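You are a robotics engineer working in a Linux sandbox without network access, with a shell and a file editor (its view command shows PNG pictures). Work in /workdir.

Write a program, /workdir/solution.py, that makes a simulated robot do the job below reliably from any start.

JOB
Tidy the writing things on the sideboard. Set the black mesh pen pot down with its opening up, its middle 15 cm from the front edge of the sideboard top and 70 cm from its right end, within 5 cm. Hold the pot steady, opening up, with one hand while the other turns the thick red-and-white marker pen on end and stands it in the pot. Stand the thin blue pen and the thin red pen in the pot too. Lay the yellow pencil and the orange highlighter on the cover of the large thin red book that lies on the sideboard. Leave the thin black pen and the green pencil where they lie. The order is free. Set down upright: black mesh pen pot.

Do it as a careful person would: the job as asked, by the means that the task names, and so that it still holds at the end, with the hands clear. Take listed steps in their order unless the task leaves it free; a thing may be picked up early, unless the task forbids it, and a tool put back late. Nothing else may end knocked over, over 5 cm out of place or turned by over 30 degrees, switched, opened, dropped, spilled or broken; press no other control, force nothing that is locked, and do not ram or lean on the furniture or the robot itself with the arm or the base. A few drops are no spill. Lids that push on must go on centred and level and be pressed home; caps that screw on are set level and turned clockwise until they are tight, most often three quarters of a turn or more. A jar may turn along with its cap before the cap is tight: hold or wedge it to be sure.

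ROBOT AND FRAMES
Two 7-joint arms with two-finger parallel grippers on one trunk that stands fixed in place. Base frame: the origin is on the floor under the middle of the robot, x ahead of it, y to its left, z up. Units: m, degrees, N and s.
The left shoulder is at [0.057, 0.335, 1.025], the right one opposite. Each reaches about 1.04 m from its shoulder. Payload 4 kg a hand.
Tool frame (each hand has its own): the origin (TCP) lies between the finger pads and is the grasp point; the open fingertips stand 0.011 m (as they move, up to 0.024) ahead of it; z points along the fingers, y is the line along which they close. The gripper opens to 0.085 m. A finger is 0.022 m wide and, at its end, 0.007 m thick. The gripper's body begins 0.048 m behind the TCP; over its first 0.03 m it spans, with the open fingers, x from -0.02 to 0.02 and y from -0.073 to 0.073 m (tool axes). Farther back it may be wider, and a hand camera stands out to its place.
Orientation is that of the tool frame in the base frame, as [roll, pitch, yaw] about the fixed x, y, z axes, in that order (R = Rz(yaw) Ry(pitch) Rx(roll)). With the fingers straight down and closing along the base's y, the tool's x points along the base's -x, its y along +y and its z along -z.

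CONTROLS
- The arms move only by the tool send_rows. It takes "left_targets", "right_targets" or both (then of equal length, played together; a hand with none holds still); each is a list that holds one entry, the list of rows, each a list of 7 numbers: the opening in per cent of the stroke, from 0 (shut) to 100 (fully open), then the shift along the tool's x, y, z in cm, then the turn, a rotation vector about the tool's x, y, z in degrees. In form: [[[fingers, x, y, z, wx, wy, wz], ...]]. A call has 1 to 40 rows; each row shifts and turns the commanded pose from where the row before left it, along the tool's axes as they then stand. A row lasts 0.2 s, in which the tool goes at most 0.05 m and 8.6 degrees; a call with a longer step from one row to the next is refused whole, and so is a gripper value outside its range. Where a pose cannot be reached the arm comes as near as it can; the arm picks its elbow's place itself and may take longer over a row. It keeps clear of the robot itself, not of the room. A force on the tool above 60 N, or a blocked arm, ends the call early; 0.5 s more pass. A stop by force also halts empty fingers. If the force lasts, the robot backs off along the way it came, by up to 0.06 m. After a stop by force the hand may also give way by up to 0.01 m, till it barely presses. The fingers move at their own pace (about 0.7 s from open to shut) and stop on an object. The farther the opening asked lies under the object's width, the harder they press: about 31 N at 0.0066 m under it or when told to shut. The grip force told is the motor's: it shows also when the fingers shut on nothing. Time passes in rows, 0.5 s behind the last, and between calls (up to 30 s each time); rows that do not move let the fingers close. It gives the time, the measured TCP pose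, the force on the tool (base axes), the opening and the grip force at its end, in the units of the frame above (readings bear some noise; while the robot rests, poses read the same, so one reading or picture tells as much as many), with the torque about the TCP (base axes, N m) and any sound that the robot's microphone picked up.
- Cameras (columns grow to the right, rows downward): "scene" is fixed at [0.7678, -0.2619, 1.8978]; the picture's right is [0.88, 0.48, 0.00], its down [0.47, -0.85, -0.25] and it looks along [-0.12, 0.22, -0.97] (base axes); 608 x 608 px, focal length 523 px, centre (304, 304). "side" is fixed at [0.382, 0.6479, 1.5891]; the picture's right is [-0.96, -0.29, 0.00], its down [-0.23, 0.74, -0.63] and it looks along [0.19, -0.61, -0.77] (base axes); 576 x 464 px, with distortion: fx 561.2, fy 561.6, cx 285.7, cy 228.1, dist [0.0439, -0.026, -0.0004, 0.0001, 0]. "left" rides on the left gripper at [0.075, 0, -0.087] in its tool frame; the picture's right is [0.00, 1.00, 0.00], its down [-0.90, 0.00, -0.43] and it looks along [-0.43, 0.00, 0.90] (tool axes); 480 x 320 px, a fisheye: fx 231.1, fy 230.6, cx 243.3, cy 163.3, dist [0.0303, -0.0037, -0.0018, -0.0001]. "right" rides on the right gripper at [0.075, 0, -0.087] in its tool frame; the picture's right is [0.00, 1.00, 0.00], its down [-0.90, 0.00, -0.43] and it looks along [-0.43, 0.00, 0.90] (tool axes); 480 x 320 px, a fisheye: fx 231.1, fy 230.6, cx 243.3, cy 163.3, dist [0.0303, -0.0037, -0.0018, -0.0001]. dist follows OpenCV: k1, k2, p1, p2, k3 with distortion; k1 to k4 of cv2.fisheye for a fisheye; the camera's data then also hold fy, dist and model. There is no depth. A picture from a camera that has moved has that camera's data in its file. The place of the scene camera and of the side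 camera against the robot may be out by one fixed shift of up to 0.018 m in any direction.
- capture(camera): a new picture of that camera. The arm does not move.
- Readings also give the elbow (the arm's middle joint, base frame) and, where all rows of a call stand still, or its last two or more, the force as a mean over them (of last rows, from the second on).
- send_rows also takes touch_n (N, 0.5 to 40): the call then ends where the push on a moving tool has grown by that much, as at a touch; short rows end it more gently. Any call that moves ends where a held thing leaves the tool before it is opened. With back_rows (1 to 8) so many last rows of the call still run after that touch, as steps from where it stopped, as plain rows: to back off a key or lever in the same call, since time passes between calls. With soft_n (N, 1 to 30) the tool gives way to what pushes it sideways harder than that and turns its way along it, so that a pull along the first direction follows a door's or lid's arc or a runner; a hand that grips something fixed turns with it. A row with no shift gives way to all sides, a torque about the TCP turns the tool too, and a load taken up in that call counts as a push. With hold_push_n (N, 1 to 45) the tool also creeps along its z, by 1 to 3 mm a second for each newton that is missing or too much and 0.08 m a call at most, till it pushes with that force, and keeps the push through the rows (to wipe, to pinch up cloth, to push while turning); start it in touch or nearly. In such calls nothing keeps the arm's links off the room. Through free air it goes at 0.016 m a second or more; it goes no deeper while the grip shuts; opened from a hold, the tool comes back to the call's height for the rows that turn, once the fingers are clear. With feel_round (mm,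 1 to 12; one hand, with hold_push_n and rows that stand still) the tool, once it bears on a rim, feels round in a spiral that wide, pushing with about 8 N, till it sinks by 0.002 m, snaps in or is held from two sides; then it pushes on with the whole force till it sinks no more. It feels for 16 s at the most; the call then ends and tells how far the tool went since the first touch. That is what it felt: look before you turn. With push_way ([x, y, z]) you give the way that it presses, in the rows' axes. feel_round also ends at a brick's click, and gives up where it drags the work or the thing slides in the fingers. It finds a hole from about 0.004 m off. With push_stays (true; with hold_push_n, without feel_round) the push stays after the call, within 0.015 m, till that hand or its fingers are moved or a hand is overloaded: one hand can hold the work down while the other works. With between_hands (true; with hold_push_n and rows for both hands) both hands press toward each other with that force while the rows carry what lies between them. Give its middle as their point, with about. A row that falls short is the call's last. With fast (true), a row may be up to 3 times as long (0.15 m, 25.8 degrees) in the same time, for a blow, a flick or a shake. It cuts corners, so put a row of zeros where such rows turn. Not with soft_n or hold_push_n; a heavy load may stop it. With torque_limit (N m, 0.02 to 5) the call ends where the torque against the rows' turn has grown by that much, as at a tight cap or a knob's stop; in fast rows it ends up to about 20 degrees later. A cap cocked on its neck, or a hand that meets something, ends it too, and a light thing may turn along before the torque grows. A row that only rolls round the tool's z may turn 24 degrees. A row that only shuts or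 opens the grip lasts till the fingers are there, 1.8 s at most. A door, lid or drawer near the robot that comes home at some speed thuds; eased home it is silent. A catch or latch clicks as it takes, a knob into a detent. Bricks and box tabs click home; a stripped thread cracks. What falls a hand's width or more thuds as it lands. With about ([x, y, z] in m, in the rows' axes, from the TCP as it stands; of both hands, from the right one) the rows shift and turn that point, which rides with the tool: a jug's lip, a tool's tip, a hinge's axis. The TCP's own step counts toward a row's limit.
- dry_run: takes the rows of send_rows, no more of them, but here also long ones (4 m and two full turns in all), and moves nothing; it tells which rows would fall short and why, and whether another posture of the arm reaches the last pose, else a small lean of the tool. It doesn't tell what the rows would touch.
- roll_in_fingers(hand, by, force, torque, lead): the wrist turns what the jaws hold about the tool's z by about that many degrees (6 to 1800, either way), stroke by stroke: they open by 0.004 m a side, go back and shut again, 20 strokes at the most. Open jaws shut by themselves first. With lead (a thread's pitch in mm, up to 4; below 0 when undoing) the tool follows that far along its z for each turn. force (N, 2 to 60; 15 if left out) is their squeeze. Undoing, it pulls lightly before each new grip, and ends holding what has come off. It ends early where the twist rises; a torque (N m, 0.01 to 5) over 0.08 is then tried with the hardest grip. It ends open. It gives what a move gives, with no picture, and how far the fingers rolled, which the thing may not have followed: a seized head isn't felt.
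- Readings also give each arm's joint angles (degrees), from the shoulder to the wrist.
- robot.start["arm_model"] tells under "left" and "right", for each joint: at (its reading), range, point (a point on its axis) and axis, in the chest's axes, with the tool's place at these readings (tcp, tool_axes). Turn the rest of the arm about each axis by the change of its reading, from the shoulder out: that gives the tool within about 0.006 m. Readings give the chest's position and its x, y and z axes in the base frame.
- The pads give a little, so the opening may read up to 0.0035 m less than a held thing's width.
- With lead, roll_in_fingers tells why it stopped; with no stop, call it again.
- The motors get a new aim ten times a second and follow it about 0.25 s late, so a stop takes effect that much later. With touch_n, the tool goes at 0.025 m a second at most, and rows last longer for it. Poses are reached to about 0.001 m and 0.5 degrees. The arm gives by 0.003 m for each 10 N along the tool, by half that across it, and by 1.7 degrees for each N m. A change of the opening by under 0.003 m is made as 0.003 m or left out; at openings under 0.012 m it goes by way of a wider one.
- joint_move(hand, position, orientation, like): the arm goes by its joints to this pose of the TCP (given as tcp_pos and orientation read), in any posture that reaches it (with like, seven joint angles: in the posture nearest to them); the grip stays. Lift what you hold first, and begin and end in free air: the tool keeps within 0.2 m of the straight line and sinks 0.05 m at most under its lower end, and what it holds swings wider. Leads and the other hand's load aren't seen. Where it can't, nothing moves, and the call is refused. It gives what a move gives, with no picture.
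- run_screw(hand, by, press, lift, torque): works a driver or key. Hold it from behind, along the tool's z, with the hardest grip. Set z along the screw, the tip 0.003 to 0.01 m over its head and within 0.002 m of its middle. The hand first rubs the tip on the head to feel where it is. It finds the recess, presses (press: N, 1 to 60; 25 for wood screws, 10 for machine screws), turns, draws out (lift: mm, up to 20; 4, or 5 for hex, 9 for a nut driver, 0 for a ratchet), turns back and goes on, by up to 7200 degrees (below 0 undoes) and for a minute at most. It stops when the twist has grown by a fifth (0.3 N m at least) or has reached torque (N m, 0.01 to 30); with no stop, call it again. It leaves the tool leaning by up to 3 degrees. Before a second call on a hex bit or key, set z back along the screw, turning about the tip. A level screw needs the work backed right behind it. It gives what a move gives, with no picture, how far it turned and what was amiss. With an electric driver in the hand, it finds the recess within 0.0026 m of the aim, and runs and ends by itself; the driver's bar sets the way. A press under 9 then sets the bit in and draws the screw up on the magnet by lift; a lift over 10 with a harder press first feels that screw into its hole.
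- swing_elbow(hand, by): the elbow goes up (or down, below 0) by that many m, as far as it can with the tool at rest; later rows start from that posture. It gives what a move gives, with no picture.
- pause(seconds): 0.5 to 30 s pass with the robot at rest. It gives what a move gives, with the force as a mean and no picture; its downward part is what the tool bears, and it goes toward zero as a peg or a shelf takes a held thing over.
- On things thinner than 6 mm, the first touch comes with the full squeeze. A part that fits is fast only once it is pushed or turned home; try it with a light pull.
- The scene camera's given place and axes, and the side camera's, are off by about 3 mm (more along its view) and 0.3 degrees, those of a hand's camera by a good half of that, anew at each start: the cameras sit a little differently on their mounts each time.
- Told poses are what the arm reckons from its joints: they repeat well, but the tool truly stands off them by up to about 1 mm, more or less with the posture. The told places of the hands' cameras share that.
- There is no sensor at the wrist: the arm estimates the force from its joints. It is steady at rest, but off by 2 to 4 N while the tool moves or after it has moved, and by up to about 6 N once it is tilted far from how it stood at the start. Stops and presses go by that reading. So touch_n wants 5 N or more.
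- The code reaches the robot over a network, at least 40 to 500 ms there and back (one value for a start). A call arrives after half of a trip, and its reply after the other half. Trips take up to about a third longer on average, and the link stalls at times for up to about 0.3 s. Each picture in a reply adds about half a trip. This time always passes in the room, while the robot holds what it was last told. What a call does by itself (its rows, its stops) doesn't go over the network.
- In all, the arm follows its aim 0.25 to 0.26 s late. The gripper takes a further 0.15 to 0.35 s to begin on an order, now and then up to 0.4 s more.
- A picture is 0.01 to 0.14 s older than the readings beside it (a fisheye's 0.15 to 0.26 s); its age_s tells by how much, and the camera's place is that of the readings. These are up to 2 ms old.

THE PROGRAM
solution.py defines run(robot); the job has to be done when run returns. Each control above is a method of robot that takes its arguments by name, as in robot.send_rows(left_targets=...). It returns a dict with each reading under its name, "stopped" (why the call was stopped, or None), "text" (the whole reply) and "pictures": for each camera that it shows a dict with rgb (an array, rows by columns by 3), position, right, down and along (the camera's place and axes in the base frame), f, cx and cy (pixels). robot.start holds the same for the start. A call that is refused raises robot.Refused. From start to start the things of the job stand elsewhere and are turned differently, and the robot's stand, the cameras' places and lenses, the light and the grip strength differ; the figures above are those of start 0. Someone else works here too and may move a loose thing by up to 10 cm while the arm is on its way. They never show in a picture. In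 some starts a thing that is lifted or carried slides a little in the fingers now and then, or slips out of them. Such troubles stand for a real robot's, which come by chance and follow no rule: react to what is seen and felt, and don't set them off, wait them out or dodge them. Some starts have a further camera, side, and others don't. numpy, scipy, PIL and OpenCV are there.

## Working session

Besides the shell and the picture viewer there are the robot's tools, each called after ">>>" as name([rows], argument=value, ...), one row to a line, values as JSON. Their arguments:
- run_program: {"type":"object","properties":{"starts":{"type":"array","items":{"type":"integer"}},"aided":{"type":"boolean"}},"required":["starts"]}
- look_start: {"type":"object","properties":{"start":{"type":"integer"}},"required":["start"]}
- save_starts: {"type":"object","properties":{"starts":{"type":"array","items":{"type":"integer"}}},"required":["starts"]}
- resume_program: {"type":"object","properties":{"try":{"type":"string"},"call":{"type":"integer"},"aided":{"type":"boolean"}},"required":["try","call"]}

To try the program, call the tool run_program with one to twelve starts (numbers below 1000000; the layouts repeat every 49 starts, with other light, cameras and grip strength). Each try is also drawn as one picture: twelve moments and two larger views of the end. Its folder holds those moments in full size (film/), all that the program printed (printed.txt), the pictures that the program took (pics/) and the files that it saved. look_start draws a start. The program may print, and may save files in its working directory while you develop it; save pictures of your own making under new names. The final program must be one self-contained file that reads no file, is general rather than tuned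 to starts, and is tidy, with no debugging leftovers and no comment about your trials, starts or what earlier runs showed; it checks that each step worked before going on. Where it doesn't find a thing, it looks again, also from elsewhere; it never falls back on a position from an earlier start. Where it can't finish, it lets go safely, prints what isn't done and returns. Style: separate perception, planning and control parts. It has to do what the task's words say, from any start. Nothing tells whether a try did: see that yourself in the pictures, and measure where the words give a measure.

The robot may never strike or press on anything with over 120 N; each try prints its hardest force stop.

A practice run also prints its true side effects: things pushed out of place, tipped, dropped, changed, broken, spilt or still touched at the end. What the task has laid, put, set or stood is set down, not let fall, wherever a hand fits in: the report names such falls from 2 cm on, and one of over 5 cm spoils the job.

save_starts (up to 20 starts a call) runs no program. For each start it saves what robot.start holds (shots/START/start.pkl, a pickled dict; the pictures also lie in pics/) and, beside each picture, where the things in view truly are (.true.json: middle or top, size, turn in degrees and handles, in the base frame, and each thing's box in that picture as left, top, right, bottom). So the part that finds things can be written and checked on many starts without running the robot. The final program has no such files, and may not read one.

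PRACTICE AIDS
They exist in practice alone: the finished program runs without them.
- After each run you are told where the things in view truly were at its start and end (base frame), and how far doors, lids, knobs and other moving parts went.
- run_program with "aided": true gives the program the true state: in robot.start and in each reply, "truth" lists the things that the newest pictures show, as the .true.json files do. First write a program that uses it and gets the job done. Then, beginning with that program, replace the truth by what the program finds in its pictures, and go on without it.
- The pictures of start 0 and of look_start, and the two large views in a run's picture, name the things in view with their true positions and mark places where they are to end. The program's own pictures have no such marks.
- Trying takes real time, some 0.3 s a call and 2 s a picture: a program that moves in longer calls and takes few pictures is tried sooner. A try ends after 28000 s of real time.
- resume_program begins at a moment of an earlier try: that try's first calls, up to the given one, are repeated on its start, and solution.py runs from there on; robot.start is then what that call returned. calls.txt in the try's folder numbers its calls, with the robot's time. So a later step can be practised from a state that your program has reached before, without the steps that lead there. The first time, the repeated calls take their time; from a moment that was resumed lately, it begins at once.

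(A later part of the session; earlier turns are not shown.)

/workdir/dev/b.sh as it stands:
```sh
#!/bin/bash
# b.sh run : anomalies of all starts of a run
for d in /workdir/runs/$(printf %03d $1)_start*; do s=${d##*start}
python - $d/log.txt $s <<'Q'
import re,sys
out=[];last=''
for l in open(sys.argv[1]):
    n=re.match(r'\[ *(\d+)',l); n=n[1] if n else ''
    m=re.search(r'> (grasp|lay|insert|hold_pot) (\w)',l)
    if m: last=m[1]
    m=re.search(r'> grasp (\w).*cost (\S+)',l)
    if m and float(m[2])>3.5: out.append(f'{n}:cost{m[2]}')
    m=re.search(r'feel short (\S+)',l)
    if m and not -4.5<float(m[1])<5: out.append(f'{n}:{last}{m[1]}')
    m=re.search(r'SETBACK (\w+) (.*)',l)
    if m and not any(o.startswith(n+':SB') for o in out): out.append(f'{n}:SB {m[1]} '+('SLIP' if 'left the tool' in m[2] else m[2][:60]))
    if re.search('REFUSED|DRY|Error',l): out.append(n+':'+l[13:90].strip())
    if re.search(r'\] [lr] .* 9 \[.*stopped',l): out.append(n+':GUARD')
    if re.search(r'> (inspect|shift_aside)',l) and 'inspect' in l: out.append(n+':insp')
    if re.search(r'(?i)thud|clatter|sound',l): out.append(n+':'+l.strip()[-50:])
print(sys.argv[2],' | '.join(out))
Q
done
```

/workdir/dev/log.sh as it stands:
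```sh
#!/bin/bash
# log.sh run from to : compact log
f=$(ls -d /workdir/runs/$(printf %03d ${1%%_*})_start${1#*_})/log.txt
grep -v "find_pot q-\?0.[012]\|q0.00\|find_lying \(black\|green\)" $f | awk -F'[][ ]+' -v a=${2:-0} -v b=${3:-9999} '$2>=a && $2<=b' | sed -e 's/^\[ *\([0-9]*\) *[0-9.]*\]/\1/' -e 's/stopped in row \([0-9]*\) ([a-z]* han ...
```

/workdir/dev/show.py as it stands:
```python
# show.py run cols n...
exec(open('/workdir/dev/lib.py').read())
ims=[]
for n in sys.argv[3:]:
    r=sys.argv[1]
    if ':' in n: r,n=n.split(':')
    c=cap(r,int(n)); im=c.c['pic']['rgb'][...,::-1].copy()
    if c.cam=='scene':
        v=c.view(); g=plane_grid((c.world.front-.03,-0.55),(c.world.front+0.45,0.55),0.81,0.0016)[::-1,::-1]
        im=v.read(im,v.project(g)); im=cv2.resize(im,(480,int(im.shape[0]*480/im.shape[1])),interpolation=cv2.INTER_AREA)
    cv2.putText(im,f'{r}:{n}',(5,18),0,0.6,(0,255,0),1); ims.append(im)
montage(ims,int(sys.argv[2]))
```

```bash
cd /workdir && export OMP_NUM_THREADS=1 && dev/b.sh 17 | cut -c1-600; dev/log.sh 17_213 1 62 | grep -v "L \(blue\|red\|marker\)\|find_pot"
```

```text
210 176:insp | 179:insp
211 156:SB grasp SLIP | 189:insp | 192:insp
212 51:SB lay SLIP | 66:hold_pot15.2 | 156:insert-5.2 | 163:insp | 166:insp
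213 13:SB pick the yellow pencil is not where it was | 19:SB pick the yellow pencil is not where it was | 28:SB pick the yellow pencil is not where it was | 39:SB pick the right hand has no way to go on | 56:SB lay SLIP | 69:grasp9.0 | 69:SB grasp the fingers met something over the highlighter | 71:SB pick the fingers met something over the highlighter | 159:grasp9.1 | 159:SB grasp the fingers met something over the highlighter | 161:SB pick the fingers met something over the highlighter | 174:grasp5.5 | 177:SB grasp SLIP | 190:grasp12.2 | 190:SB grasp the fingers met something over the highli
214 166:insp | 169:insp
215 158:SB stand SLIP | 191:insp | 194:insp
216 71:hold_pot15.5 | 177:insp | 180:insp
217 166:insp | 169:insp
218 133:insert5.3 | 148:SB pick the left hand has no way to go on | 180:insp | 183:insp
219 166:insp | 169:insp
220 101:insert6.2 | 165:insert-5.3 | 173:insp | 176:insp
221 116:SB grasp SLIP | 134:SB stand SLIP | 159:insert-5.4 | 196:insp | 199:insp
1 l joint_move [0.34 0.35 1.1 ] w 0.0851 F [0.7, 0.0, 0.6] q [ -5 -4 0 101 0 84 5] 
2 r joint_move [ 0.34 -0.35 1.1 ] w 0.0851 F [0.5, 0.7, -1.1] q [ -4 -4 1 101 0 84 5] 
3 l 8 [0.551 0.352 1.121] w 0.04 F [0.9, -0.2, 1.5] q [-3 10 0 85 -1 65 3] 
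4 capture left
5 l 8 [0.339 0.35 1.099] w 0.04 F [0.8, -0.2, 0.1] q [ -4 -5 0 101 0 83 4] 
6 r 8 [ 0.55 -0.35 1.12] w 0.0403 F [-0.2, -0.7, -1.0] q [-6 10 -3 85 0 65 3] 
7 capture right
8 r 8 [ 0.34 -0.351 1.099] w 0.0403 F [1.3, -1.3, -1.8] q [ -7 -5 -2 101 0 83 5] 
8 find_edge [-1. -0. -0.] [0.481 0.176 0.8 ]
8 find_edge [-1. -0. -0.] [ 0.481 -0.175 0.8 ]
8 find_edge [1. 0. 0.] [0.903 0.176 0.8 ]
8 find_edge [1. 0. 0.] [ 0.897 -0.175 0.8 ]
8 find_book [ 0.682 -0.299 0.822] b94 err[2 1 5] Tyaw-63 Ttilt90
8 find_edge [-0. -1. -0.] [ 0.69 -0.58 0.8 ]
8 find_edge [0. 1. 0.] [0.69 0.815 0.8 ]
8 L yellow pencil q0.37 seen1.0 [ 0.491 -0.081 0.804] b89 d0 err[ 7 -4 0] Tyaw-91 Ttilt0
8 L highlighter q0.85 seen1.0 [0.767 0.065 0.808] b7 d0 err[3 1 0] Tyaw7 Ttilt0
8 L yellow pencil q0.75 seen1.0 [ 0.487 -0.083 0.804] b-91 d0 err[ 3 -6 0] Tyaw-91 Ttilt0
8 L highlighter q0.87 seen1.0 [0.764 0.063 0.808] b7 d0 err[ 0 -1 0] Tyaw7 Ttilt0
9 capture scene
9 L highlighter q0.86 seen1.0 [0.759 0.068 0.808] b6 d0 err[-5 4 0] Tyaw7 Ttilt0
9 camera_shift [ 0.008 -0.004 -0.009]
10 capture scene
10 L yellow pencil q0.71 seen1.0 [ 0.486 -0.081 0.804] b-91 d0 err[ 2 -4 0] Tyaw-91 Ttilt0
10 L highlighter q0.87 seen1.0 [0.766 0.064 0.808] b6 d0 err[2 0 0] Tyaw7 Ttilt0
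10 > lay_on_book yellow pencil 4.2 
11 > pick right yellow pencil 
12 r 21 [ 0.485 -0.083 0.907] w 0.0244 F [0.2, -1.0, -0.3] q [ 16 34 -22 89 14 60 46] 
13 capture right
13 find_lying yellow pencil q-0.00 
13 < SETBACK pick the yellow pencil is not where it was
13 < SETBACK lay_on_book the yellow pencil is not where it was
14 r 21 [ 0.341 -0.35 1.101] w 0.0244 F [-0.2, -0.6, -0.6] q [ -7 -4 -2 100 0 84 5] 
15 r 1 [ 0.341 -0.35 1.101] w 0.0403 F [-0.3, -0.5, -0.5] q [ -7 -4 -2 100 0 84 5] 
16 capture scene
16 L yellow pencil q0.71 seen1.0 [ 0.486 -0.081 0.804] b-91 d0 err[ 2 -4 0] Tyaw-91 Ttilt0
16 L highlighter q0.86 seen1.0 [0.766 0.064 0.808] b6 d0 err[2 0 0] Tyaw7 Ttilt0
16 > lay_on_book yellow pencil 4.2 
17 > pick right yellow pencil 
18 r 21 [ 0.487 -0.081 0.908] w 0.0244 F [-0.5, -0.8, -0.7] q [ 16 35 -22 88 14 60 47] 
19 capture right
19 find_lying yellow pencil q0.04 
19 < SETBACK pick the yellow pencil is not where it was
19 < SETBACK lay_on_book the yellow pencil is not where it was
20 r 21 [ 0.339 -0.351 1.099] w 0.0244 F [1.8, -0.2, -0.7] q [ -7 -4 -2 101 -1 83 5] 
21 r 1 [ 0.339 -0.35 1.099] w 0.0403 F [1.7, -0.3, -0.7] q [ -7 -4 -2 101 0 83 5] 
22 capture scene
22 L yellow pencil q0.71 seen1.0 [ 0.486 -0.082 0.804] b-91 d0 err[ 2 -5 0] Tyaw-91 Ttilt0
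22 L highlighter q0.87 seen1.0 [0.766 0.064 0.808] b6 d0 err[2 0 0] Tyaw7 Ttilt0
22 > lay_on_book yellow pencil 4.2 
23 > pick right yellow pencil 
24 r 21 [ 0.486 -0.083 0.908] w 0.0244 F [0.3, -1.4, 0.5] q [ 16 34 -22 88 14 60 47] 
25 capture right
25 L yellow pencil q0.72 seen1.0 [ 0.485 -0.049 0.804] b-91 d0 err[ 1 28 0] Tyaw-91 Ttilt0
27 r 3 [ 0.485 -0.049 0.909] w 0.0244 F [1.5, -0.8, -2.0] q [ 20 36 -22 85 15 62 44] 
28 capture right
28 find_lying yellow pencil q0.03 
28 < SETBACK pick the yellow pencil is not where it was
28 < SETBACK lay_on_book the yellow pencil is not where it was
29 r 21 [ 0.339 -0.351 1.1 ] w 0.0244 F [0.7, -0.3, -1.0] q [ -5 -5 0 101 0 83 5] 
30 r 1 [ 0.339 -0.351 1.099] w 0.0403 F [0.9, -0.6, -0.8] q [ -5 -4 0 101 0 84 5] 
31 capture scene
31 L yellow pencil q0.71 seen1.0 [ 0.486 -0.081 0.804] b89 d0 err[ 2 -4 0] Tyaw-91 Ttilt0
31 L highlighter q0.87 seen1.0 [0.766 0.064 0.808] b6 d0 err[2 0 0] Tyaw7 Ttilt0
31 > lay_on_book highlighter 4.2 
32 > pick right highlighter 
33 r 23 [0.721 0.059 0.902] w 0.0337 F [1.3, -1.4, 0.0] q [ 33 54 -6 54 24 50 -40] 
34 capture right
34 L highlighter q0.93 seen1.0 [0.762 0.067 0.808] b6 d0 err[-2 3 0] Tyaw7 Ttilt0
36 r 3 [0.715 0.063 0.902] w 0.0337 F [1.3, -1.4, -0.8] q [ 34 54 -6 54 24 51 -42] 
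37 r 3 9 [0.739 0.064 0.857] w 0.0337 F [0.6, -2.6, -1.1] q [ 33 60 -6 49 23 49 -41] 
38 capture right
38 L highlighter q0.52 seen0.5 [0.716 0.116 0.808] b4 d0 err[2 6 0] Tyaw9 Ttilt90
39 r 3 [0.714 0.062 0.9 ] w 0.0337 F [-0.8, -1.8, -1.8] q [ 34 54 -5 54 23 50 -42] 
39 < SETBACK pick the right hand has no way to go on
39 < SETBACK lay_on_book the right hand has no way to go on
40 r 23 [ 0.34 -0.349 1.1 ] w 0.0337 F [0.9, -1.4, -1.0] q [ -5 -4 -1 101 0 83 4] 
41 r 1 [ 0.34 -0.349 1.1 ] w 0.0403 F [1.2, -1.3, -1.2] q [ -5 -4 -1 101 0 83 4] 
42 capture scene
42 L yellow pencil q0.71 seen1.0 [ 0.486 -0.082 0.804] b-91 d0 err[ 2 -5 0] Tyaw-91 Ttilt0
42 L highlighter q0.91 seen1.0 [0.716 0.11 0.808] b9 d0 err[2 0 0] Tyaw9 Ttilt90
42 > lay_on_book highlighter 4.2 
43 > pick right highlighter 
44 r 23 [0.67 0.101 0.901] w 0.0337 F [1.6, -2.3, -1.4] q [ 37 52 -9 58 28 50 -47] 
45 capture right
45 L highlighter q0.95 seen1.0 [0.712 0.111 0.808] b9 d0 err[-2 1 0] Tyaw9 Ttilt90
47 r 3 [0.666 0.104 0.902] w 0.0337 F [1.8, -2.0, -1.1] q [ 38 52 -9 59 28 50 -47] 
48 r 3 9 [0.688 0.108 0.856] w 0.0337 F [0.6, -1.5, -0.7] q [ 37 57 -8 56 28 46 -46] 
49 capture right
49 L highlighter q0.93 seen1.0 [0.712 0.111 0.808] b8 d0 err[-2 1 0] Tyaw9 Ttilt90
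49 > grasp right cost 0.4 open 0.033 held [-0. -0. 0.019] [0.891 0. 0.454] roll 0
50 r 2 9 [0.698 0.109 0.836] w 0.0337 F [0.4, -2.4, -0.9] q [ 36 60 -8 54 28 46 -46] 
51 r 7 5 [0.705 0.11 0.826] w 0.0337 F [0.7, -2.5, 0.2] q [ 36 62 -8 52 28 46 -46] TOUCH7
51 feel short -0.5
52 r 1 [0.704 0.11 0.826] w 0.0337 F [2.0, -2.2, 1.3] q [ 36 61 -8 53 28 45 -46] 
53 r 1 [0.704 0.11 0.827] w 0.0159 F [1.1, -2.5, 1.8] q [ 36 61 -8 53 28 45 -46] 
54 r 5 [0.682 0.107 0.864] w 0.0159 F [1.7, -1.4, -1.2] q [ 38 56 -7 57 28 47 -47] 
54 > lay right 
56 r 16 [ 0.672 -0.193 0.867] w 0.0 F [1.7, -1.8, -2.3] q [ 5 39 -14 95 29 23 -29] stopped in row 14 (right hand): the held thing left the tool; the commanded pose is now
56 < SETBACK lay stopped in row 14 (right hand): the held thing left the tool; the commanded pose is now the measured one
56 < SETBACK lay_on_book stopped in row 14 (right hand): the held thing left the tool; the commanded pose is now the measured one
56 > put_down right 
57 r 19 [ 0.34 -0.35 1.099] w 0.0 F [-0.5, 0.1, -0.3] q [-23 -4 -17 100 -2 83 7] 
58 r 1 [ 0.34 -0.35 1.1 ] w 0.04 F [-0.3, 0.5, -0.8] q [-23 -4 -17 100 -1 84 6] 
59 capture scene
59 L yellow pencil q0.71 seen1.0 [ 0.486 -0.082 0.804] b89 d0 err[ 2 -5 0] Tyaw-91 Ttilt0
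59 L highlighter q0.87 seen1.0 [ 0.684 -0.146 0.808] b11 d0 err[1 0 0] Tyaw11 Ttilt54
59 > lay_on_book highlighter 4.2 
60 > pick right highlighter 
61 r 18 [ 0.692 -0.118 0.909] w 0.0266 F [0.9, -1.8, -1.7] q [ 18 54 -22 52 36 75 -28] 
62 capture right
62 L highlighter q0.91 seen1.0 [ 0.683 -0.143 0.808] b11 d0 err[0 3 0] Tyaw11 Ttilt54
```

```bash
cd /workdir && export OMP_NUM_THREADS=1 && dev/log.sh 17_213 62 72 | grep -v "L \(blue\|red\|marker\)\|find_pot"; dev/log.sh 17_213 150 310 | grep "grasp\|feel\|L high\|find_book" | cut -c1-130 | head -70;  python dev/show.py 17_213 3 13 25 28 59 62 66
```

```text
62 capture right
62 L highlighter q0.91 seen1.0 [ 0.683 -0.143 0.808] b11 d0 err[0 3 0] Tyaw11 Ttilt54
64 r 5 [ 0.71 -0.128 0.911] w 0.0266 F [0.5, -1.5, -2.0] q [ 14 64 -26 28 28 93 -15] 
65 r 3 9 [ 0.712 -0.133 0.86 ] w 0.0266 F [1.2, 0.5, -0.9] q [ 12 65 -26 36 28 84 -17] 
66 capture right
66 L highlighter q0.89 seen1.0 [ 0.685 -0.144 0.808] b11 d0 err[2 2 0] Tyaw11 Ttilt54
66 > grasp right cost 2.2 open 0.027 held [-0.03 0. 0.017] [ 1. 0. -0.] roll 5
67 r 2 9 [ 0.712 -0.135 0.837] w 0.0266 F [0.9, 0.4, -0.8] q [ 12 66 -26 38 28 80 -17] 
68 r 7 5 [ 0.712 -0.135 0.834] w 0.0266 F [0.7, -0.6, 0.6] q [ 12 66 -25 39 28 80 -17] TOUCH4
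69 r 6 5 [ 0.712 -0.135 0.834] w 0.0266 F [0.7, -0.6, 0.6] q [ 12 66 -25 38 28 80 -18] TOUCH3
69 feel short 9.0
69 < SETBACK grasp the fingers met something over the highlighter
70 r 1 [ 0.712 -0.135 0.834] w 0.0266 F [0.5, -0.9, 0.1] q [ 12 66 -25 38 28 80 -18] 
71 r 4 [ 0.711 -0.128 0.91 ] w 0.0266 F [0.6, -0.3, -2.4] q [ 14 64 -24 28 27 92 -15] 
71 < SETBACK pick the fingers met something over the highlighter
71 < SETBACK lay_on_book the fingers met something over the highlighter
72 r 18 [ 0.34 -0.351 1.099] w 0.0266 F [0.6, -1.6, -0.9] q [-30 -4 -23 100 -2 84 7] 
152 L highlighter q0.87 seen1.0 [ 0.684 -0.143 0.808] b11 d0 err[1 3 0] Tyaw11 Ttilt54
156 L highlighter q0.88 seen1.0 [ 0.685 -0.143 0.808] b11 d0 err[2 3 0] Tyaw11 Ttilt54
156 > grasp right cost 1.8 open 0.027 held [-0.03 -0. 0.017] [ 1. 0. -0.] roll 5
159 feel short 9.1
159 < SETBACK grasp the fingers met something over the highlighter
164 L highlighter q0.87 seen1.0 [ 0.684 -0.146 0.808] b11 d0 err[1 0 0] Tyaw11 Ttilt54
167 L highlighter q0.86 seen1.0 [ 0.686 -0.143 0.808] b11 d0 err[3 3 0] Tyaw11 Ttilt54
171 L highlighter q0.90 seen1.0 [ 0.685 -0.143 0.808] b10 d0 err[2 3 0] Tyaw11 Ttilt54
171 > grasp right cost 2.8 open 0.027 held [-0.03 0. 0.016] [ 0.988 -0. 0.156] roll 10
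174 feel short 5.5
177 < SETBACK grasp stopped in row 3 (right hand): the held thing left the tool; the commanded pose is now the measured one
180 L highlighter q0.90 seen1.0 [ 0.683 -0.144 0.808] b11 d0 err[1 0 0] Tyaw11 Ttilt90
183 L highlighter q0.92 seen1.0 [ 0.683 -0.141 0.808] b11 d0 err[1 3 0] Tyaw11 Ttilt90
187 L highlighter q0.92 seen1.0 [ 0.682 -0.141 0.808] b12 d0 err[0 3 0] Tyaw11 Ttilt90
187 > grasp right cost 1.5 open 0.027 held [-0.03 -0. 0.015] [1. 0. 0.] roll 0
190 feel short 12.2
190 < SETBACK grasp the fingers met something over the highlighter
195 L highlighter q0.90 seen1.0 [ 0.683 -0.144 0.808] b11 d0 err[1 0 0] Tyaw11 Ttilt90
198 L highlighter q0.88 seen1.0 [ 0.68 -0.145 0.808] b10 d0 err[-2 -1 0] Tyaw11 Ttilt90
202 L highlighter q0.84 seen1.0 [ 0.679 -0.145 0.808] b10 d0 err[-3 -1 0] Tyaw11 Ttilt90
202 > grasp right cost 0.0 open 0.024 held [0. 0. 0.02] [1. 0. 0.] roll 0
204 feel short 0.5
210 L highlighter q0.79 seen0.8 [ 0.679 -0.143 0.808] b10 d0 err[-3 1 0] Tyaw11 Ttilt90
213 feel short 0.6
216 L highlighter q0.92 seen1.0 [ 0.679 -0.142 0.808] b11 d0 err[-3 2 0] Tyaw11 Ttilt90
219 L highlighter q0.90 seen1.0 [ 0.683 -0.144 0.808] b11 d0 err[1 0 0] Tyaw11 Ttilt90
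222 L highlighter q0.91 seen1.0 [ 0.683 -0.141 0.808] b11 d0 err[1 3 0] Tyaw11 Ttilt90
226 L highlighter q0.91 seen1.0 [ 0.682 -0.141 0.808] b12 d0 err[0 3 0] Tyaw11 Ttilt90
226 > grasp right cost 0.8 open 0.027 held [-0.015 -0. 0.015] [1. 0. 0.] roll 0
229 feel short 12.0
229 < SETBACK grasp the fingers met something over the highlighter
234 L highlighter q0.90 seen1.0 [ 0.683 -0.144 0.808] b11 d0 err[1 0 0] Tyaw11 Ttilt90
237 L highlighter q0.89 seen1.0 [ 0.683 -0.14 0.808] b11 d0 err[1 4 0] Tyaw11 Ttilt90
241 L highlighter q0.92 seen1.0 [ 0.684 -0.141 0.808] b11 d0 err[2 3 0] Tyaw11 Ttilt90
241 > grasp right cost 0.8 open 0.027 held [-0.015 0. 0.015] [1. 0. 0.] roll 0
244 feel short 12.2
244 < SETBACK grasp the fingers met something over the highlighter
249 L highlighter q0.91 seen1.0 [ 0.683 -0.144 0.808] b11 d0 err[1 0 0] Tyaw11 Ttilt90
252 L highlighter q0.90 seen1.0 [ 0.682 -0.141 0.808] b12 d0 err[0 3 0] Tyaw11 Ttilt90
256 L highlighter q0.92 seen1.0 [ 0.684 -0.141 0.808] b12 d0 err[2 3 0] Tyaw11 Ttilt90
256 > grasp right cost 1.2 open 0.027 held [-0.03 -0. 0.015] [1. 0. 0.] roll 0
259 feel short 12.1
259 < SETBACK grasp the fingers met something over the highlighter
264 L highlighter q0.89 seen1.0 [ 0.683 -0.144 0.808] b11 d0 err[1 0 0] Tyaw11 Ttilt90
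267 L highlighter q0.90 seen1.0 [ 0.682 -0.141 0.808] b11 d0 err[0 3 0] Tyaw11 Ttilt90
271 L highlighter q0.92 seen1.0 [ 0.684 -0.141 0.808] b12 d0 err[2 3 0] Tyaw11 Ttilt90
271 > grasp right cost 1.2 open 0.027 held [-0.03 0. 0.015] [1. 0. 0.] roll 0
274 feel short 12.1
274 < SETBACK grasp the fingers met something over the highlighter
279 L highlighter q0.91 seen1.0 [ 0.683 -0.144 0.808] b11 d0 err[1 0 0] Tyaw11 Ttilt90
282 L highlighter q0.90 seen1.0 [ 0.682 -0.141 0.808] b12 d0 err[0 3 0] Tyaw11 Ttilt90
286 L highlighter q0.93 seen1.0 [ 0.684 -0.141 0.808] b12 d0 err[2 3 0] Tyaw11 Ttilt90
286 > grasp right cost 0.8 open 0.027 held [-0.015 -0. 0.015] [1. 0. 0.] roll 0
289 feel short 12.2
289 < SETBACK grasp the fingers met something over the highlighter
294 L highlighter q0.90 seen1.0 [ 0.683 -0.144 0.808] b11 d0 err[1 0 0] Tyaw11 Ttilt90
297 L highlighter q0.90 seen1.0 [ 0.683 -0.141 0.808] b12 d0 err[1 3 0] Tyaw11 Ttilt90
301 L highlighter q0.92 seen1.0 [ 0.683 -0.141 0.808] b12 d0 err[1 3 0] Tyaw11 Ttilt90
301 > grasp right cost 1.2 open 0.027 held [-0.03 0. 0.015] [ 1. -0. 0.] roll 0
304 feel short 11.9
304 < SETBACK grasp the fingers met something over the highlighter
```

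View /workdir/dev/m0.png

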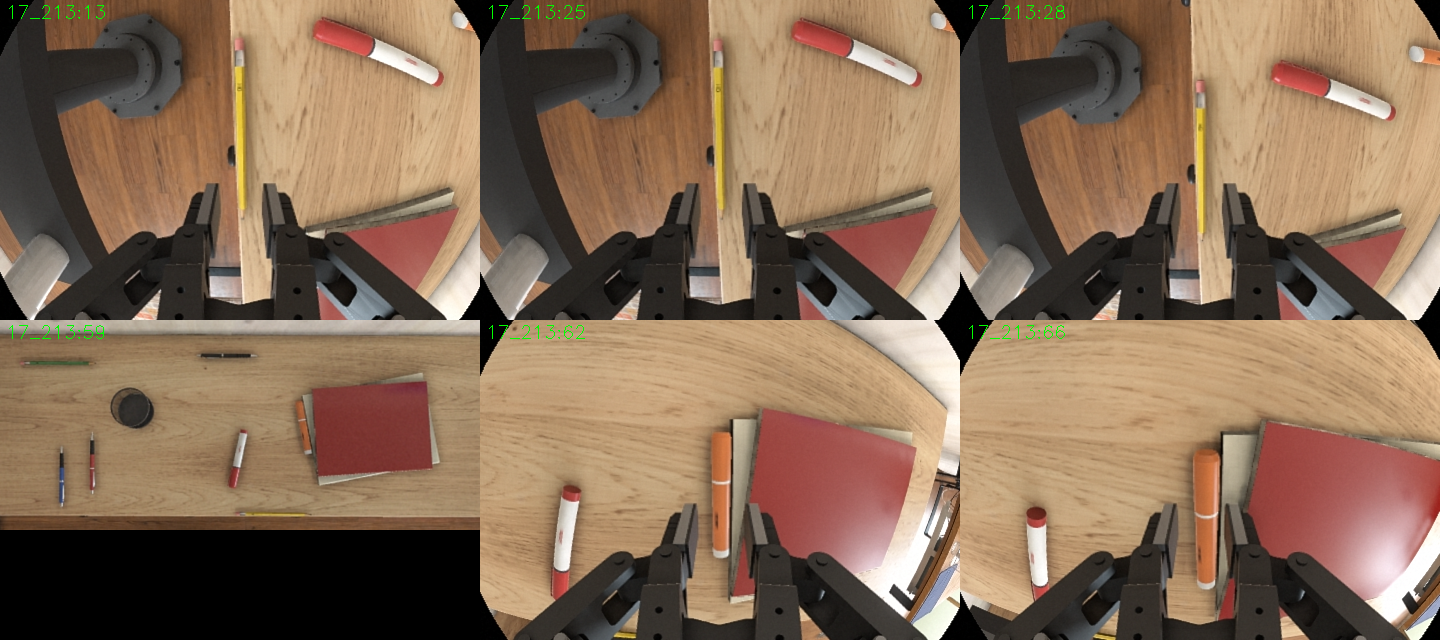

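```bash
cd /workdir && wc -l src/* && cat src/00_head.py src/10_geometry.py
```

```text
   67 src/00_head.py
  362 src/10_geometry.py
  419 src/20_perception.py
  395 src/30_planning.py
  699 src/40_control.py
 1942 total
"""Tidy the writing things on the sideboard.

The file has four parts: geometry and the robot's shape, perception, planning and control.
Lengths are in metres, angles in degrees, and places in the robot's base frame.
"""
import copy
import itertools
from collections import Counter
from dataclasses import dataclass, field, replace
from functools import partial

import cv2
import numpy as np
from scipy.optimize import least_squares
from scipy.spatial import cKDTree
from scipy.spatial.transform import Rotation

# ======================================================================================
# The job and the shapes of its things
# ======================================================================================

POT_FROM_FRONT = 0.15
POT_FROM_RIGHT = 0.70

TOP_HEIGHT = 0.80
WITHIN_REACH = (0.55, 0.85, -0.45, 0.45)
POT_RADIUS = 0.040
POT_INNER_RADIUS = 0.0365
POT_HEIGHT = 0.098
POT_FLOOR = 0.006
BOOK_SIZE = (0.20, 0.26)
BOOK_TOP = 0.022
PLANT_HEIGHT = 0.25


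@dataclass(frozen=True)
class Kind:
    """A pen-shaped thing. Its bands are (colour, from, to) along the axis, measured from the middle."""
    length: float
    radius: float
    bands: tuple


def ballpoint(colour):
    return Kind(0.142, 0.005, ((colour, -0.060, 0.021), ("dark", 0.021, 0.053)))


def pencil(colour):
    return Kind(0.172, 0.004, ((colour, -0.067, 0.067),))


KINDS = {
    "marker": Kind(0.135, 0.0085, (("white", -0.059, 0.020), ("red", 0.023, 0.066), ("red", -0.0675, -0.059))),
    "blue pen": ballpoint("blue"),
    "red pen": ballpoint("red"),
    "black pen": Kind(0.142, 0.005, (("dark", -0.056, 0.056),)),
    "yellow pencil": pencil("yellow"),
    "green pencil": pencil("green"),
    "highlighter": Kind(0.122, 0.0085, (("orange", -0.051, 0.061), ("white", -0.060, -0.052))),
}
FOR_THE_BOOK = ("yellow pencil", "highlighter")
THIN_PENS = ("blue pen", "red pen")
FOR_THE_POT = ("marker", *THIN_PENS)
HANDS = ("left", "right")
OTHER = {"left": "right", "right": "left"}


# ======================================================================================
# Geometry, the robot's shape and the model of the sideboard
# ======================================================================================

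UP = np.array([0.0, 0.0, 1.0])
AHEAD = np.array([1.0, 0.0, 0.0])
LEFTWARD = np.array([0.0, 1.0, 0.0])
FINGERS_DOWN = np.diag([1.0, -1.0, -1.0])

STROKE = 0.085
PAD_HALF_WIDTH = 0.011
PAD_THICKNESS = 0.007
PAD_SPHERES = 24
PAD_CENTRE = np.array([0.0, 0.0, 0.018])
WRIST_BEHIND_TCP = 0.309


def unit(vectors):
    return vectors / (np.linalg.norm(vectors, axis=-1, keepdims=True) + 1e-12)


def heading(degrees):
    """Level unit vectors with these bearings."""
    angle = np.radians(degrees)
    return np.stack([np.cos(angle), np.sin(angle), 0 * angle], -1)


def bearing(vector):
    return float(np.degrees(np.arctan2(vector[1], vector[0])))


def wrapped(degrees):
    return (degrees + 180) % 360 - 180


def turn(axis, degrees):
    return Rotation.from_rotvec(np.radians(degrees) * np.asarray(axis)).as_matrix()


def angle_between(first, second):
    return float(np.degrees(np.arccos(np.clip((np.trace(first.T @ second) - 1) / 2, -1, 1))))


def level_distance(first, second):
    return float(np.linalg.norm((first - second)[:2]))


def plane_grid(low, high, z, step):
    xs, ys = np.meshgrid(np.arange(low[0], high[0], step), np.arange(low[1], high[1], step), indexing="ij")
    return np.dstack([xs, ys, np.full_like(xs, z)])


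def tool_axes(yaw, tilt):
    """The camera's side faces yaw, and the fingers swing from straight down toward it by tilt."""
    return turn(UP, yaw) @ turn(LEFTWARD, -tilt) @ FINGERS_DOWN


@dataclass(frozen=True)
class Pose:
    position: np.ndarray
    axes: np.ndarray

    def to_base(self, points):
        return self.position + points @ self.axes.T

    def to_tool(self, points):
        return (points - self.position) @ self.axes

    def shifted(self, shift):
        return Pose(self.position + shift, self.axes)

    def backed(self, distance):
        return self.shifted(-distance * self.axes[:, 2])

    def yaw_and_lean(self):
        """The orientation as a turn about the vertical and a lean that turns with it."""
        rotation = Rotation.from_matrix(self.axes @ FINGERS_DOWN)
        _, _, z, w = rotation.as_quat()
        yaw = 2 * np.arctan2(z, w)
        return np.degrees(yaw), (Rotation.from_rotvec(-yaw * UP) * rotation).as_rotvec()


def blend(start, end, fractions, long_way=False):
    """Orientations between those of two poses. What the hand holds level stays level."""
    (yaw_a, lean_a), (yaw_b, lean_b) = start.yaw_and_lean(), end.yaw_and_lean()
    change = wrapped(yaw_b - yaw_a)
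    if long_way:
        change -= np.copysign(360, change)
    part = np.asarray(fractions)[:, None]
    yaws = Rotation.from_rotvec(np.radians(yaw_a + part * change) * UP)
    return (yaws * Rotation.from_rotvec(lean_a + part * (lean_b - lean_a))).as_matrix() @ FINGERS_DOWN


def leg(start, end, step=0.03, via=None, long_way=False):
    """Poses from just after start to end, each one row from the last; straight, or curved toward via."""
    middle = (start.position + end.position) / 2 if via is None else via
    control = 2 * middle - (start.position + end.position) / 2
    speed = 2 * max(np.linalg.norm(control - start.position), np.linalg.norm(end.position - control))
    coarse = blend(start, end, np.linspace(0, 1, 9), long_way)
    turning = 8 * max(angle_between(a, b) for a, b in zip(coarse, coarse[1:]))
    count = max(1, int(np.ceil(max(speed / step, turning / min(6.0, 300 * step)))))
    t = np.arange(1, count + 1)[:, None] / count
    positions = (1 - t) ** 2 * start.position + 2 * t * (1 - t) * control + t ** 2 * end.position
    return [Pose(p, axes) for p, axes in zip(positions, blend(start, end, t[:, 0], long_way))]


def fingertip_lead(opening):
    """How far the fingertips stand ahead of the TCP."""
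    return float(np.interp(opening, (0.0, 0.017, 0.026, 0.043, 0.06, STROKE),
                           (0.0239, 0.0241, 0.0238, 0.0218, 0.0185, 0.0108)))


def fingertip_drop(axes, opening):
    """How far the lowest corner of the fingers lies under the TCP."""
    corner = (PAD_HALF_WIDTH, opening / 2 + PAD_THICKNESS)
    return float(np.abs(axes[2, :2]) @ corner - axes[2, 2] * fingertip_lead(opening))


def hand_spheres(opening):
    """The hand as rows of (x, y, z, radius) in the tool frame; the pads come first."""
    half, tip = opening / 2, fingertip_lead(opening)
    knuckle = np.array([0, np.interp(opening, (0, STROKE), (0.054, 0.064)),
                        np.interp(opening, (0, STROKE), (-0.063, -0.084)), 0.012])
    joint = np.array([0, half + 0.024, tip - 0.045, 0.012])
    pad = [(x, half + 0.0035, tip - back, 0.0038) for x in (-0.0075, 0, 0.0075)
           for back in (0.0035, 0.012, 0.021, 0.030)]
    links = [joint + (knuckle - joint) * t for t in (0, 0.25, 0.5, 0.75, 1)]
    links += [(x, half + 0.007, tip - back, 0.006) for x in (-0.004, 0.004) for back in (0.016, 0.024, 0.032)]
    links += [(x, half + 0.008, tip - 0.044, 0.009) for x in (-0.007, 0.007)]
    links += [(x, (half + 0.018) / 2, (tip - 0.12) / 2, 0.011) for x in (-0.009, 0.009)]
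    links += [(0, 0.018, -0.069, 0.023), (0, 0.036, -0.085, 0.016), (0.057, 0.028, -0.152, 0.025)]
    body = [(0.081, 0, -0.099, 0.019), (0.053, 0, -0.115, 0.013), (-0.042, 0, -0.101, 0.023)]
    body += [(0, 0, z, 0.040) for z in (-0.118, -0.145, -0.175, -0.205, -0.235)] + [(0, 0, -0.27, 0.046)]
    mirror = np.array([1, -1, 1, 1])
    return np.vstack([pad, np.array(pad) * mirror, links, np.array(links) * mirror, body])


def placed(spheres, poses):
    """Spheres given in the tool frame, at each of the poses."""
    centres = np.array([pose.position for pose in poses])[:, None] + \
        spheres[:, :3] @ np.array([pose.axes.T for pose in poses])
    return np.dstack([centres, np.broadcast_to(spheres[:, 3], centres.shape[:2])])


class Arm:
    """Kinematics of one arm, to foresee the postures through which a path takes it."""

    def __init__(self, model, chest_position, chest_axes):
        chest = Pose(np.array(chest_position), np.array(chest_axes).T)
        self.readings = np.array(model["at"])
        self.limits = np.array(model["range"])
        self.points = chest.to_base(np.array(model["point"]))
        self.joint_axes = unit(np.array(model["axis"]) @ chest.axes.T)
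        self.tool = Pose(chest.to_base(np.array(model["tcp"])), chest.axes @ np.array(model["tool_axes"]).T)
        self.shoulder = self.points[1]

    def forward(self, joints):
        """The tool's pose at these joint angles, with a point on each joint's axis and that axis."""
        turns = Rotation.from_rotvec(self.joint_axes * np.radians(joints - self.readings)[:, None]).as_matrix()
        rotation, shift = np.eye(3), np.zeros(3)
        points, axes = np.empty((7, 3)), np.empty((7, 3))
        for i in range(7):
            points[i], axes[i] = rotation @ self.points[i] + shift, rotation @ self.joint_axes[i]
            rotation = rotation @ turns[i]
            shift = points[i] - rotation @ self.points[i]
        return Pose(rotation @ self.tool.position + shift, rotation @ self.tool.axes), points, axes

    def stretch(self, pose):
        """The distance from the shoulder to the wrist."""
        return float(np.linalg.norm(pose.backed(WRIST_BEHIND_TCP).position - self.shoulder))

    def follow(self, joints, path, reserve):
        """The postures along a path, by least joint motion; None if a joint comes within reserve of its limit."""
        def spare(angles):
            return np.minimum(angles - self.limits[:, 0], self.limits[:, 1] - angles)

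        postures, least = [], np.minimum(reserve, spare(joints) - 0.5)
        for target in path:
            for _ in range(12):
                pose, points, axes = self.forward(joints)
                twist = target.axes @ pose.axes.T
                spin = (twist - twist.T)[(2, 0, 1), (1, 2, 0)] / 2
                error = np.concatenate([target.position - pose.position, spin])
                if np.abs(error).max() < 0.001:
                    break
                jacobian = np.vstack([np.cross(axes, pose.position - points).T, axes.T])
                step = jacobian.T @ np.linalg.solve(jacobian @ jacobian.T + 0.0004 * np.eye(6), error)
                joints = joints + np.degrees(step)
            if np.abs(error).max() > 0.003 or np.any(spare(joints) < least):
                return None
            postures.append(joints)
        return postures

    def link_spheres(self, joints):
        """The upper arm and the forearm as rows of (x, y, z, radius)."""
        _, points, _ = self.forward(joints)
        upper = np.linspace(points[1], points[3], 9)
        fore = np.linspace(points[3], points[5], 8)[1:]
        return np.column_stack([np.vstack([upper, fore]), [0.056] * 8 + [0.068] + [0.05] * 6 + [0.058]])

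    def spheres(self, joints, opening):
        return np.vstack([self.link_spheres(joints), placed(hand_spheres(opening), [self.forward(joints)[0]])[0]])


@dataclass(frozen=True)
class Rod:
    """A pen-shaped thing, in the base frame or, while it is held, in the tool frame."""
    name: str
    centre: np.ndarray
    axis: np.ndarray

    @property
    def kind(self):
        return KINDS[self.name]

    def points(self, count):
        return self.centre + np.linspace(-0.5, 0.5, count)[:, None] * self.kind.length * self.axis

    def spheres(self, count=15):
        return np.column_stack([self.points(count), np.full(count, self.kind.radius)])

    def distance(self, points):
        offset = points - self.centre
        reach = self.kind.length / 2 - self.kind.radius / 2
        along = np.clip(offset @ self.axis, -reach, reach)[..., None]
        return np.linalg.norm(offset - along * self.axis, axis=-1) - self.kind.radius

    def offset_from(self, other):
        """How far this thing's ends are from those of another, whichever way round that lies."""
        ends, others = self.points(2), other.points(2)
        return min(np.linalg.norm(ends - others[::way], axis=1).max() for way in (1, -1))

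    def to_tool(self, pose):
        return Rod(self.name, pose.to_tool(self.centre), self.axis @ pose.axes)

    def to_base(self, pose):
        return Rod(self.name, pose.to_base(self.centre), pose.axes @ self.axis)


@dataclass(frozen=True)
class Book:
    """The middle of the red cover and the direction of its long side."""
    centre: np.ndarray
    axis: np.ndarray

    def margin(self, points):
        """How far inside the cover's outline the points are."""
        offset = points - self.centre
        return np.minimum(BOOK_SIZE[1] / 2 - np.abs(offset @ self.axis),
                          BOOK_SIZE[0] / 2 - np.abs(offset @ np.cross(UP, self.axis)))


@dataclass
class World:
    """The sideboard's top and what is known to be on it. A wall stands behind it and one to its left."""
    front: float
    back: float
    right: float
    left: float
    pot: np.ndarray = None
    book: Book = None
    lying: dict = field(default_factory=dict)
    standing: dict = field(default_factory=dict)
    plant: np.ndarray = field(default_factory=lambda: np.empty((0, 2)))

    @property
    def pot_goal(self):
        return np.array([self.front + POT_FROM_FRONT, self.right + POT_FROM_RIGHT, TOP_HEIGHT])

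    def margin(self, points):
        """How far inside the top's outline the points are."""
        x, y = points[..., 0], points[..., 1]
        return np.minimum.reduce([x - self.front, self.back - x, y - self.right, self.left - y])

    def at_rest(self, kind, places, axes):
        """Centres and axes of things that lie over these places: on the top, on the book or against its edge."""
        centres = np.column_stack([places[:, :2], np.full(len(places), TOP_HEIGHT + kind.radius)])
        if self.book is None:
            return centres, axes
        along = np.linspace(-0.5, 0.5, 21)[:, None] * kind.length
        over = self.book.margin(centres[:, None] + along * axes[:, None]) > 0
        on_book = over[:, 10]
        slope = np.where(on_book, 0, BOOK_TOP / (kind.length * (1.001 - over.mean(1))))
        slope *= over[:, -1].astype(float) - over[:, 0]
        centres[:, 2] += np.where(on_book, BOOK_TOP, np.abs(slope) * kind.length / 2)
        return centres, unit(axes + slope[:, None] * UP)

    def can_bear(self, kind, centres, axes):
        """Whether things of this kind can lie there: with their middle on the top and their ends off the wall."""
        rearmost = centres[:, 0] + np.abs(axes[:, 0]) * kind.length / 2
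        return (self.margin(centres) > 0.004) & (rearmost < self.back - kind.radius - 0.008)

    def is_on_book(self, name):
        rod = self.lying.get(name)
        return rod is not None and self.book is not None and self.book.margin(rod.points(2)).min() > 0.003

    def without(self, name):
        return replace(self, lying={key: rod for key, rod in self.lying.items() if key != name})

    def without_pot(self):
        return replace(self, pot=None, standing={})

    def move_pot(self, foot):
        self.standing = {name: replace(rod, centre=rod.centre + foot - self.pot) for name, rod in self.standing.items()}
        self.pot = foot

    def with_pot_at(self, foot):
        world = replace(self)
        world.move_pot(foot)
        return world

    def is_taken(self, rod):
        """Whether another thing is known to lie where this one seems to."""
        others = (other for other in self.lying.values() if other.name != rod.name)
        return any(np.mean(other.distance(rod.points(15)) < 0) > 0.3 for other in others)

    def tall_spheres(self):
        """The pot, what stands in it and the plant, which hide the top from a camera."""
        spheres = [(*place, TOP_HEIGHT + share * PLANT_HEIGHT, 0.035) for place in self.plant for share in (0.3, 0.6)]
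        if self.pot is not None:
            spheres += [(*(self.pot + z * UP), POT_RADIUS) for z in (0.015, 0.05, 0.085)]
        return np.vstack([np.reshape(spheres, (-1, 4))] + [rod.spheres() for rod in self.standing.values()])

    def covering_spheres(self):
        """The tall things and the books."""
        if self.book is None:
            return self.tall_spheres()
        across = np.cross(UP, self.book.axis)
        centres = [self.book.centre + a * self.book.axis + b * across
                   for a in np.linspace(-0.12, 0.12, 7) for b in np.linspace(-0.09, 0.09, 5)]
        return np.vstack([self.tall_spheres(), np.column_stack([centres, np.full(len(centres), 0.04)])])

    def bare_wood(self):
        """Points on the top beside the book."""
        grid = plane_grid((self.front + 0.01, self.right), (self.back - 0.02, self.left), TOP_HEIGHT, 0.012)
        points = grid.reshape(-1, 3)
        return points if self.book is None else points[self.book.margin(points) < -0.03]

    def clearance(self, spheres, resting=None):
        """The least room around the spheres of each row, beyond the margin that each obstacle is given.

        The spheres picked by resting may come down on the top or the book, and the others close over it.
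        """
        points, radii = spheres[..., :3], spheres[..., 3]
        height = points[..., 2] - TOP_HEIGHT
        support = height - 0.003
        if self.book is not None:
            support = np.minimum(support, np.maximum(-self.book.margin(points) - 0.003, height - BOOK_TOP - 0.003))
        if resting is not None:
            support[support >= radii] = 1.0
            support[..., resting] = 1.0
        gaps = [support, self.back - points[..., 0] - 0.006, self.left - points[..., 1] - 0.01]
        gaps += [rod.distance(points) - 0.002 for rod in (*self.lying.values(), *self.standing.values())]
        if self.pot is not None:
            beside = np.linalg.norm(points[..., :2] - self.pot[:2], axis=-1) - POT_RADIUS
            gaps.append(np.hypot(np.maximum(beside, 0), np.maximum(height - POT_HEIGHT, 0)) - 0.003)
        if len(self.plant):
            beside = cKDTree(self.plant).query(points[..., :2], distance_upper_bound=0.2)[0]
            gaps.append(np.maximum(beside - 0.015, height - PLANT_HEIGHT))
        return (np.minimum.reduce(gaps) - radii).min(-1)
```

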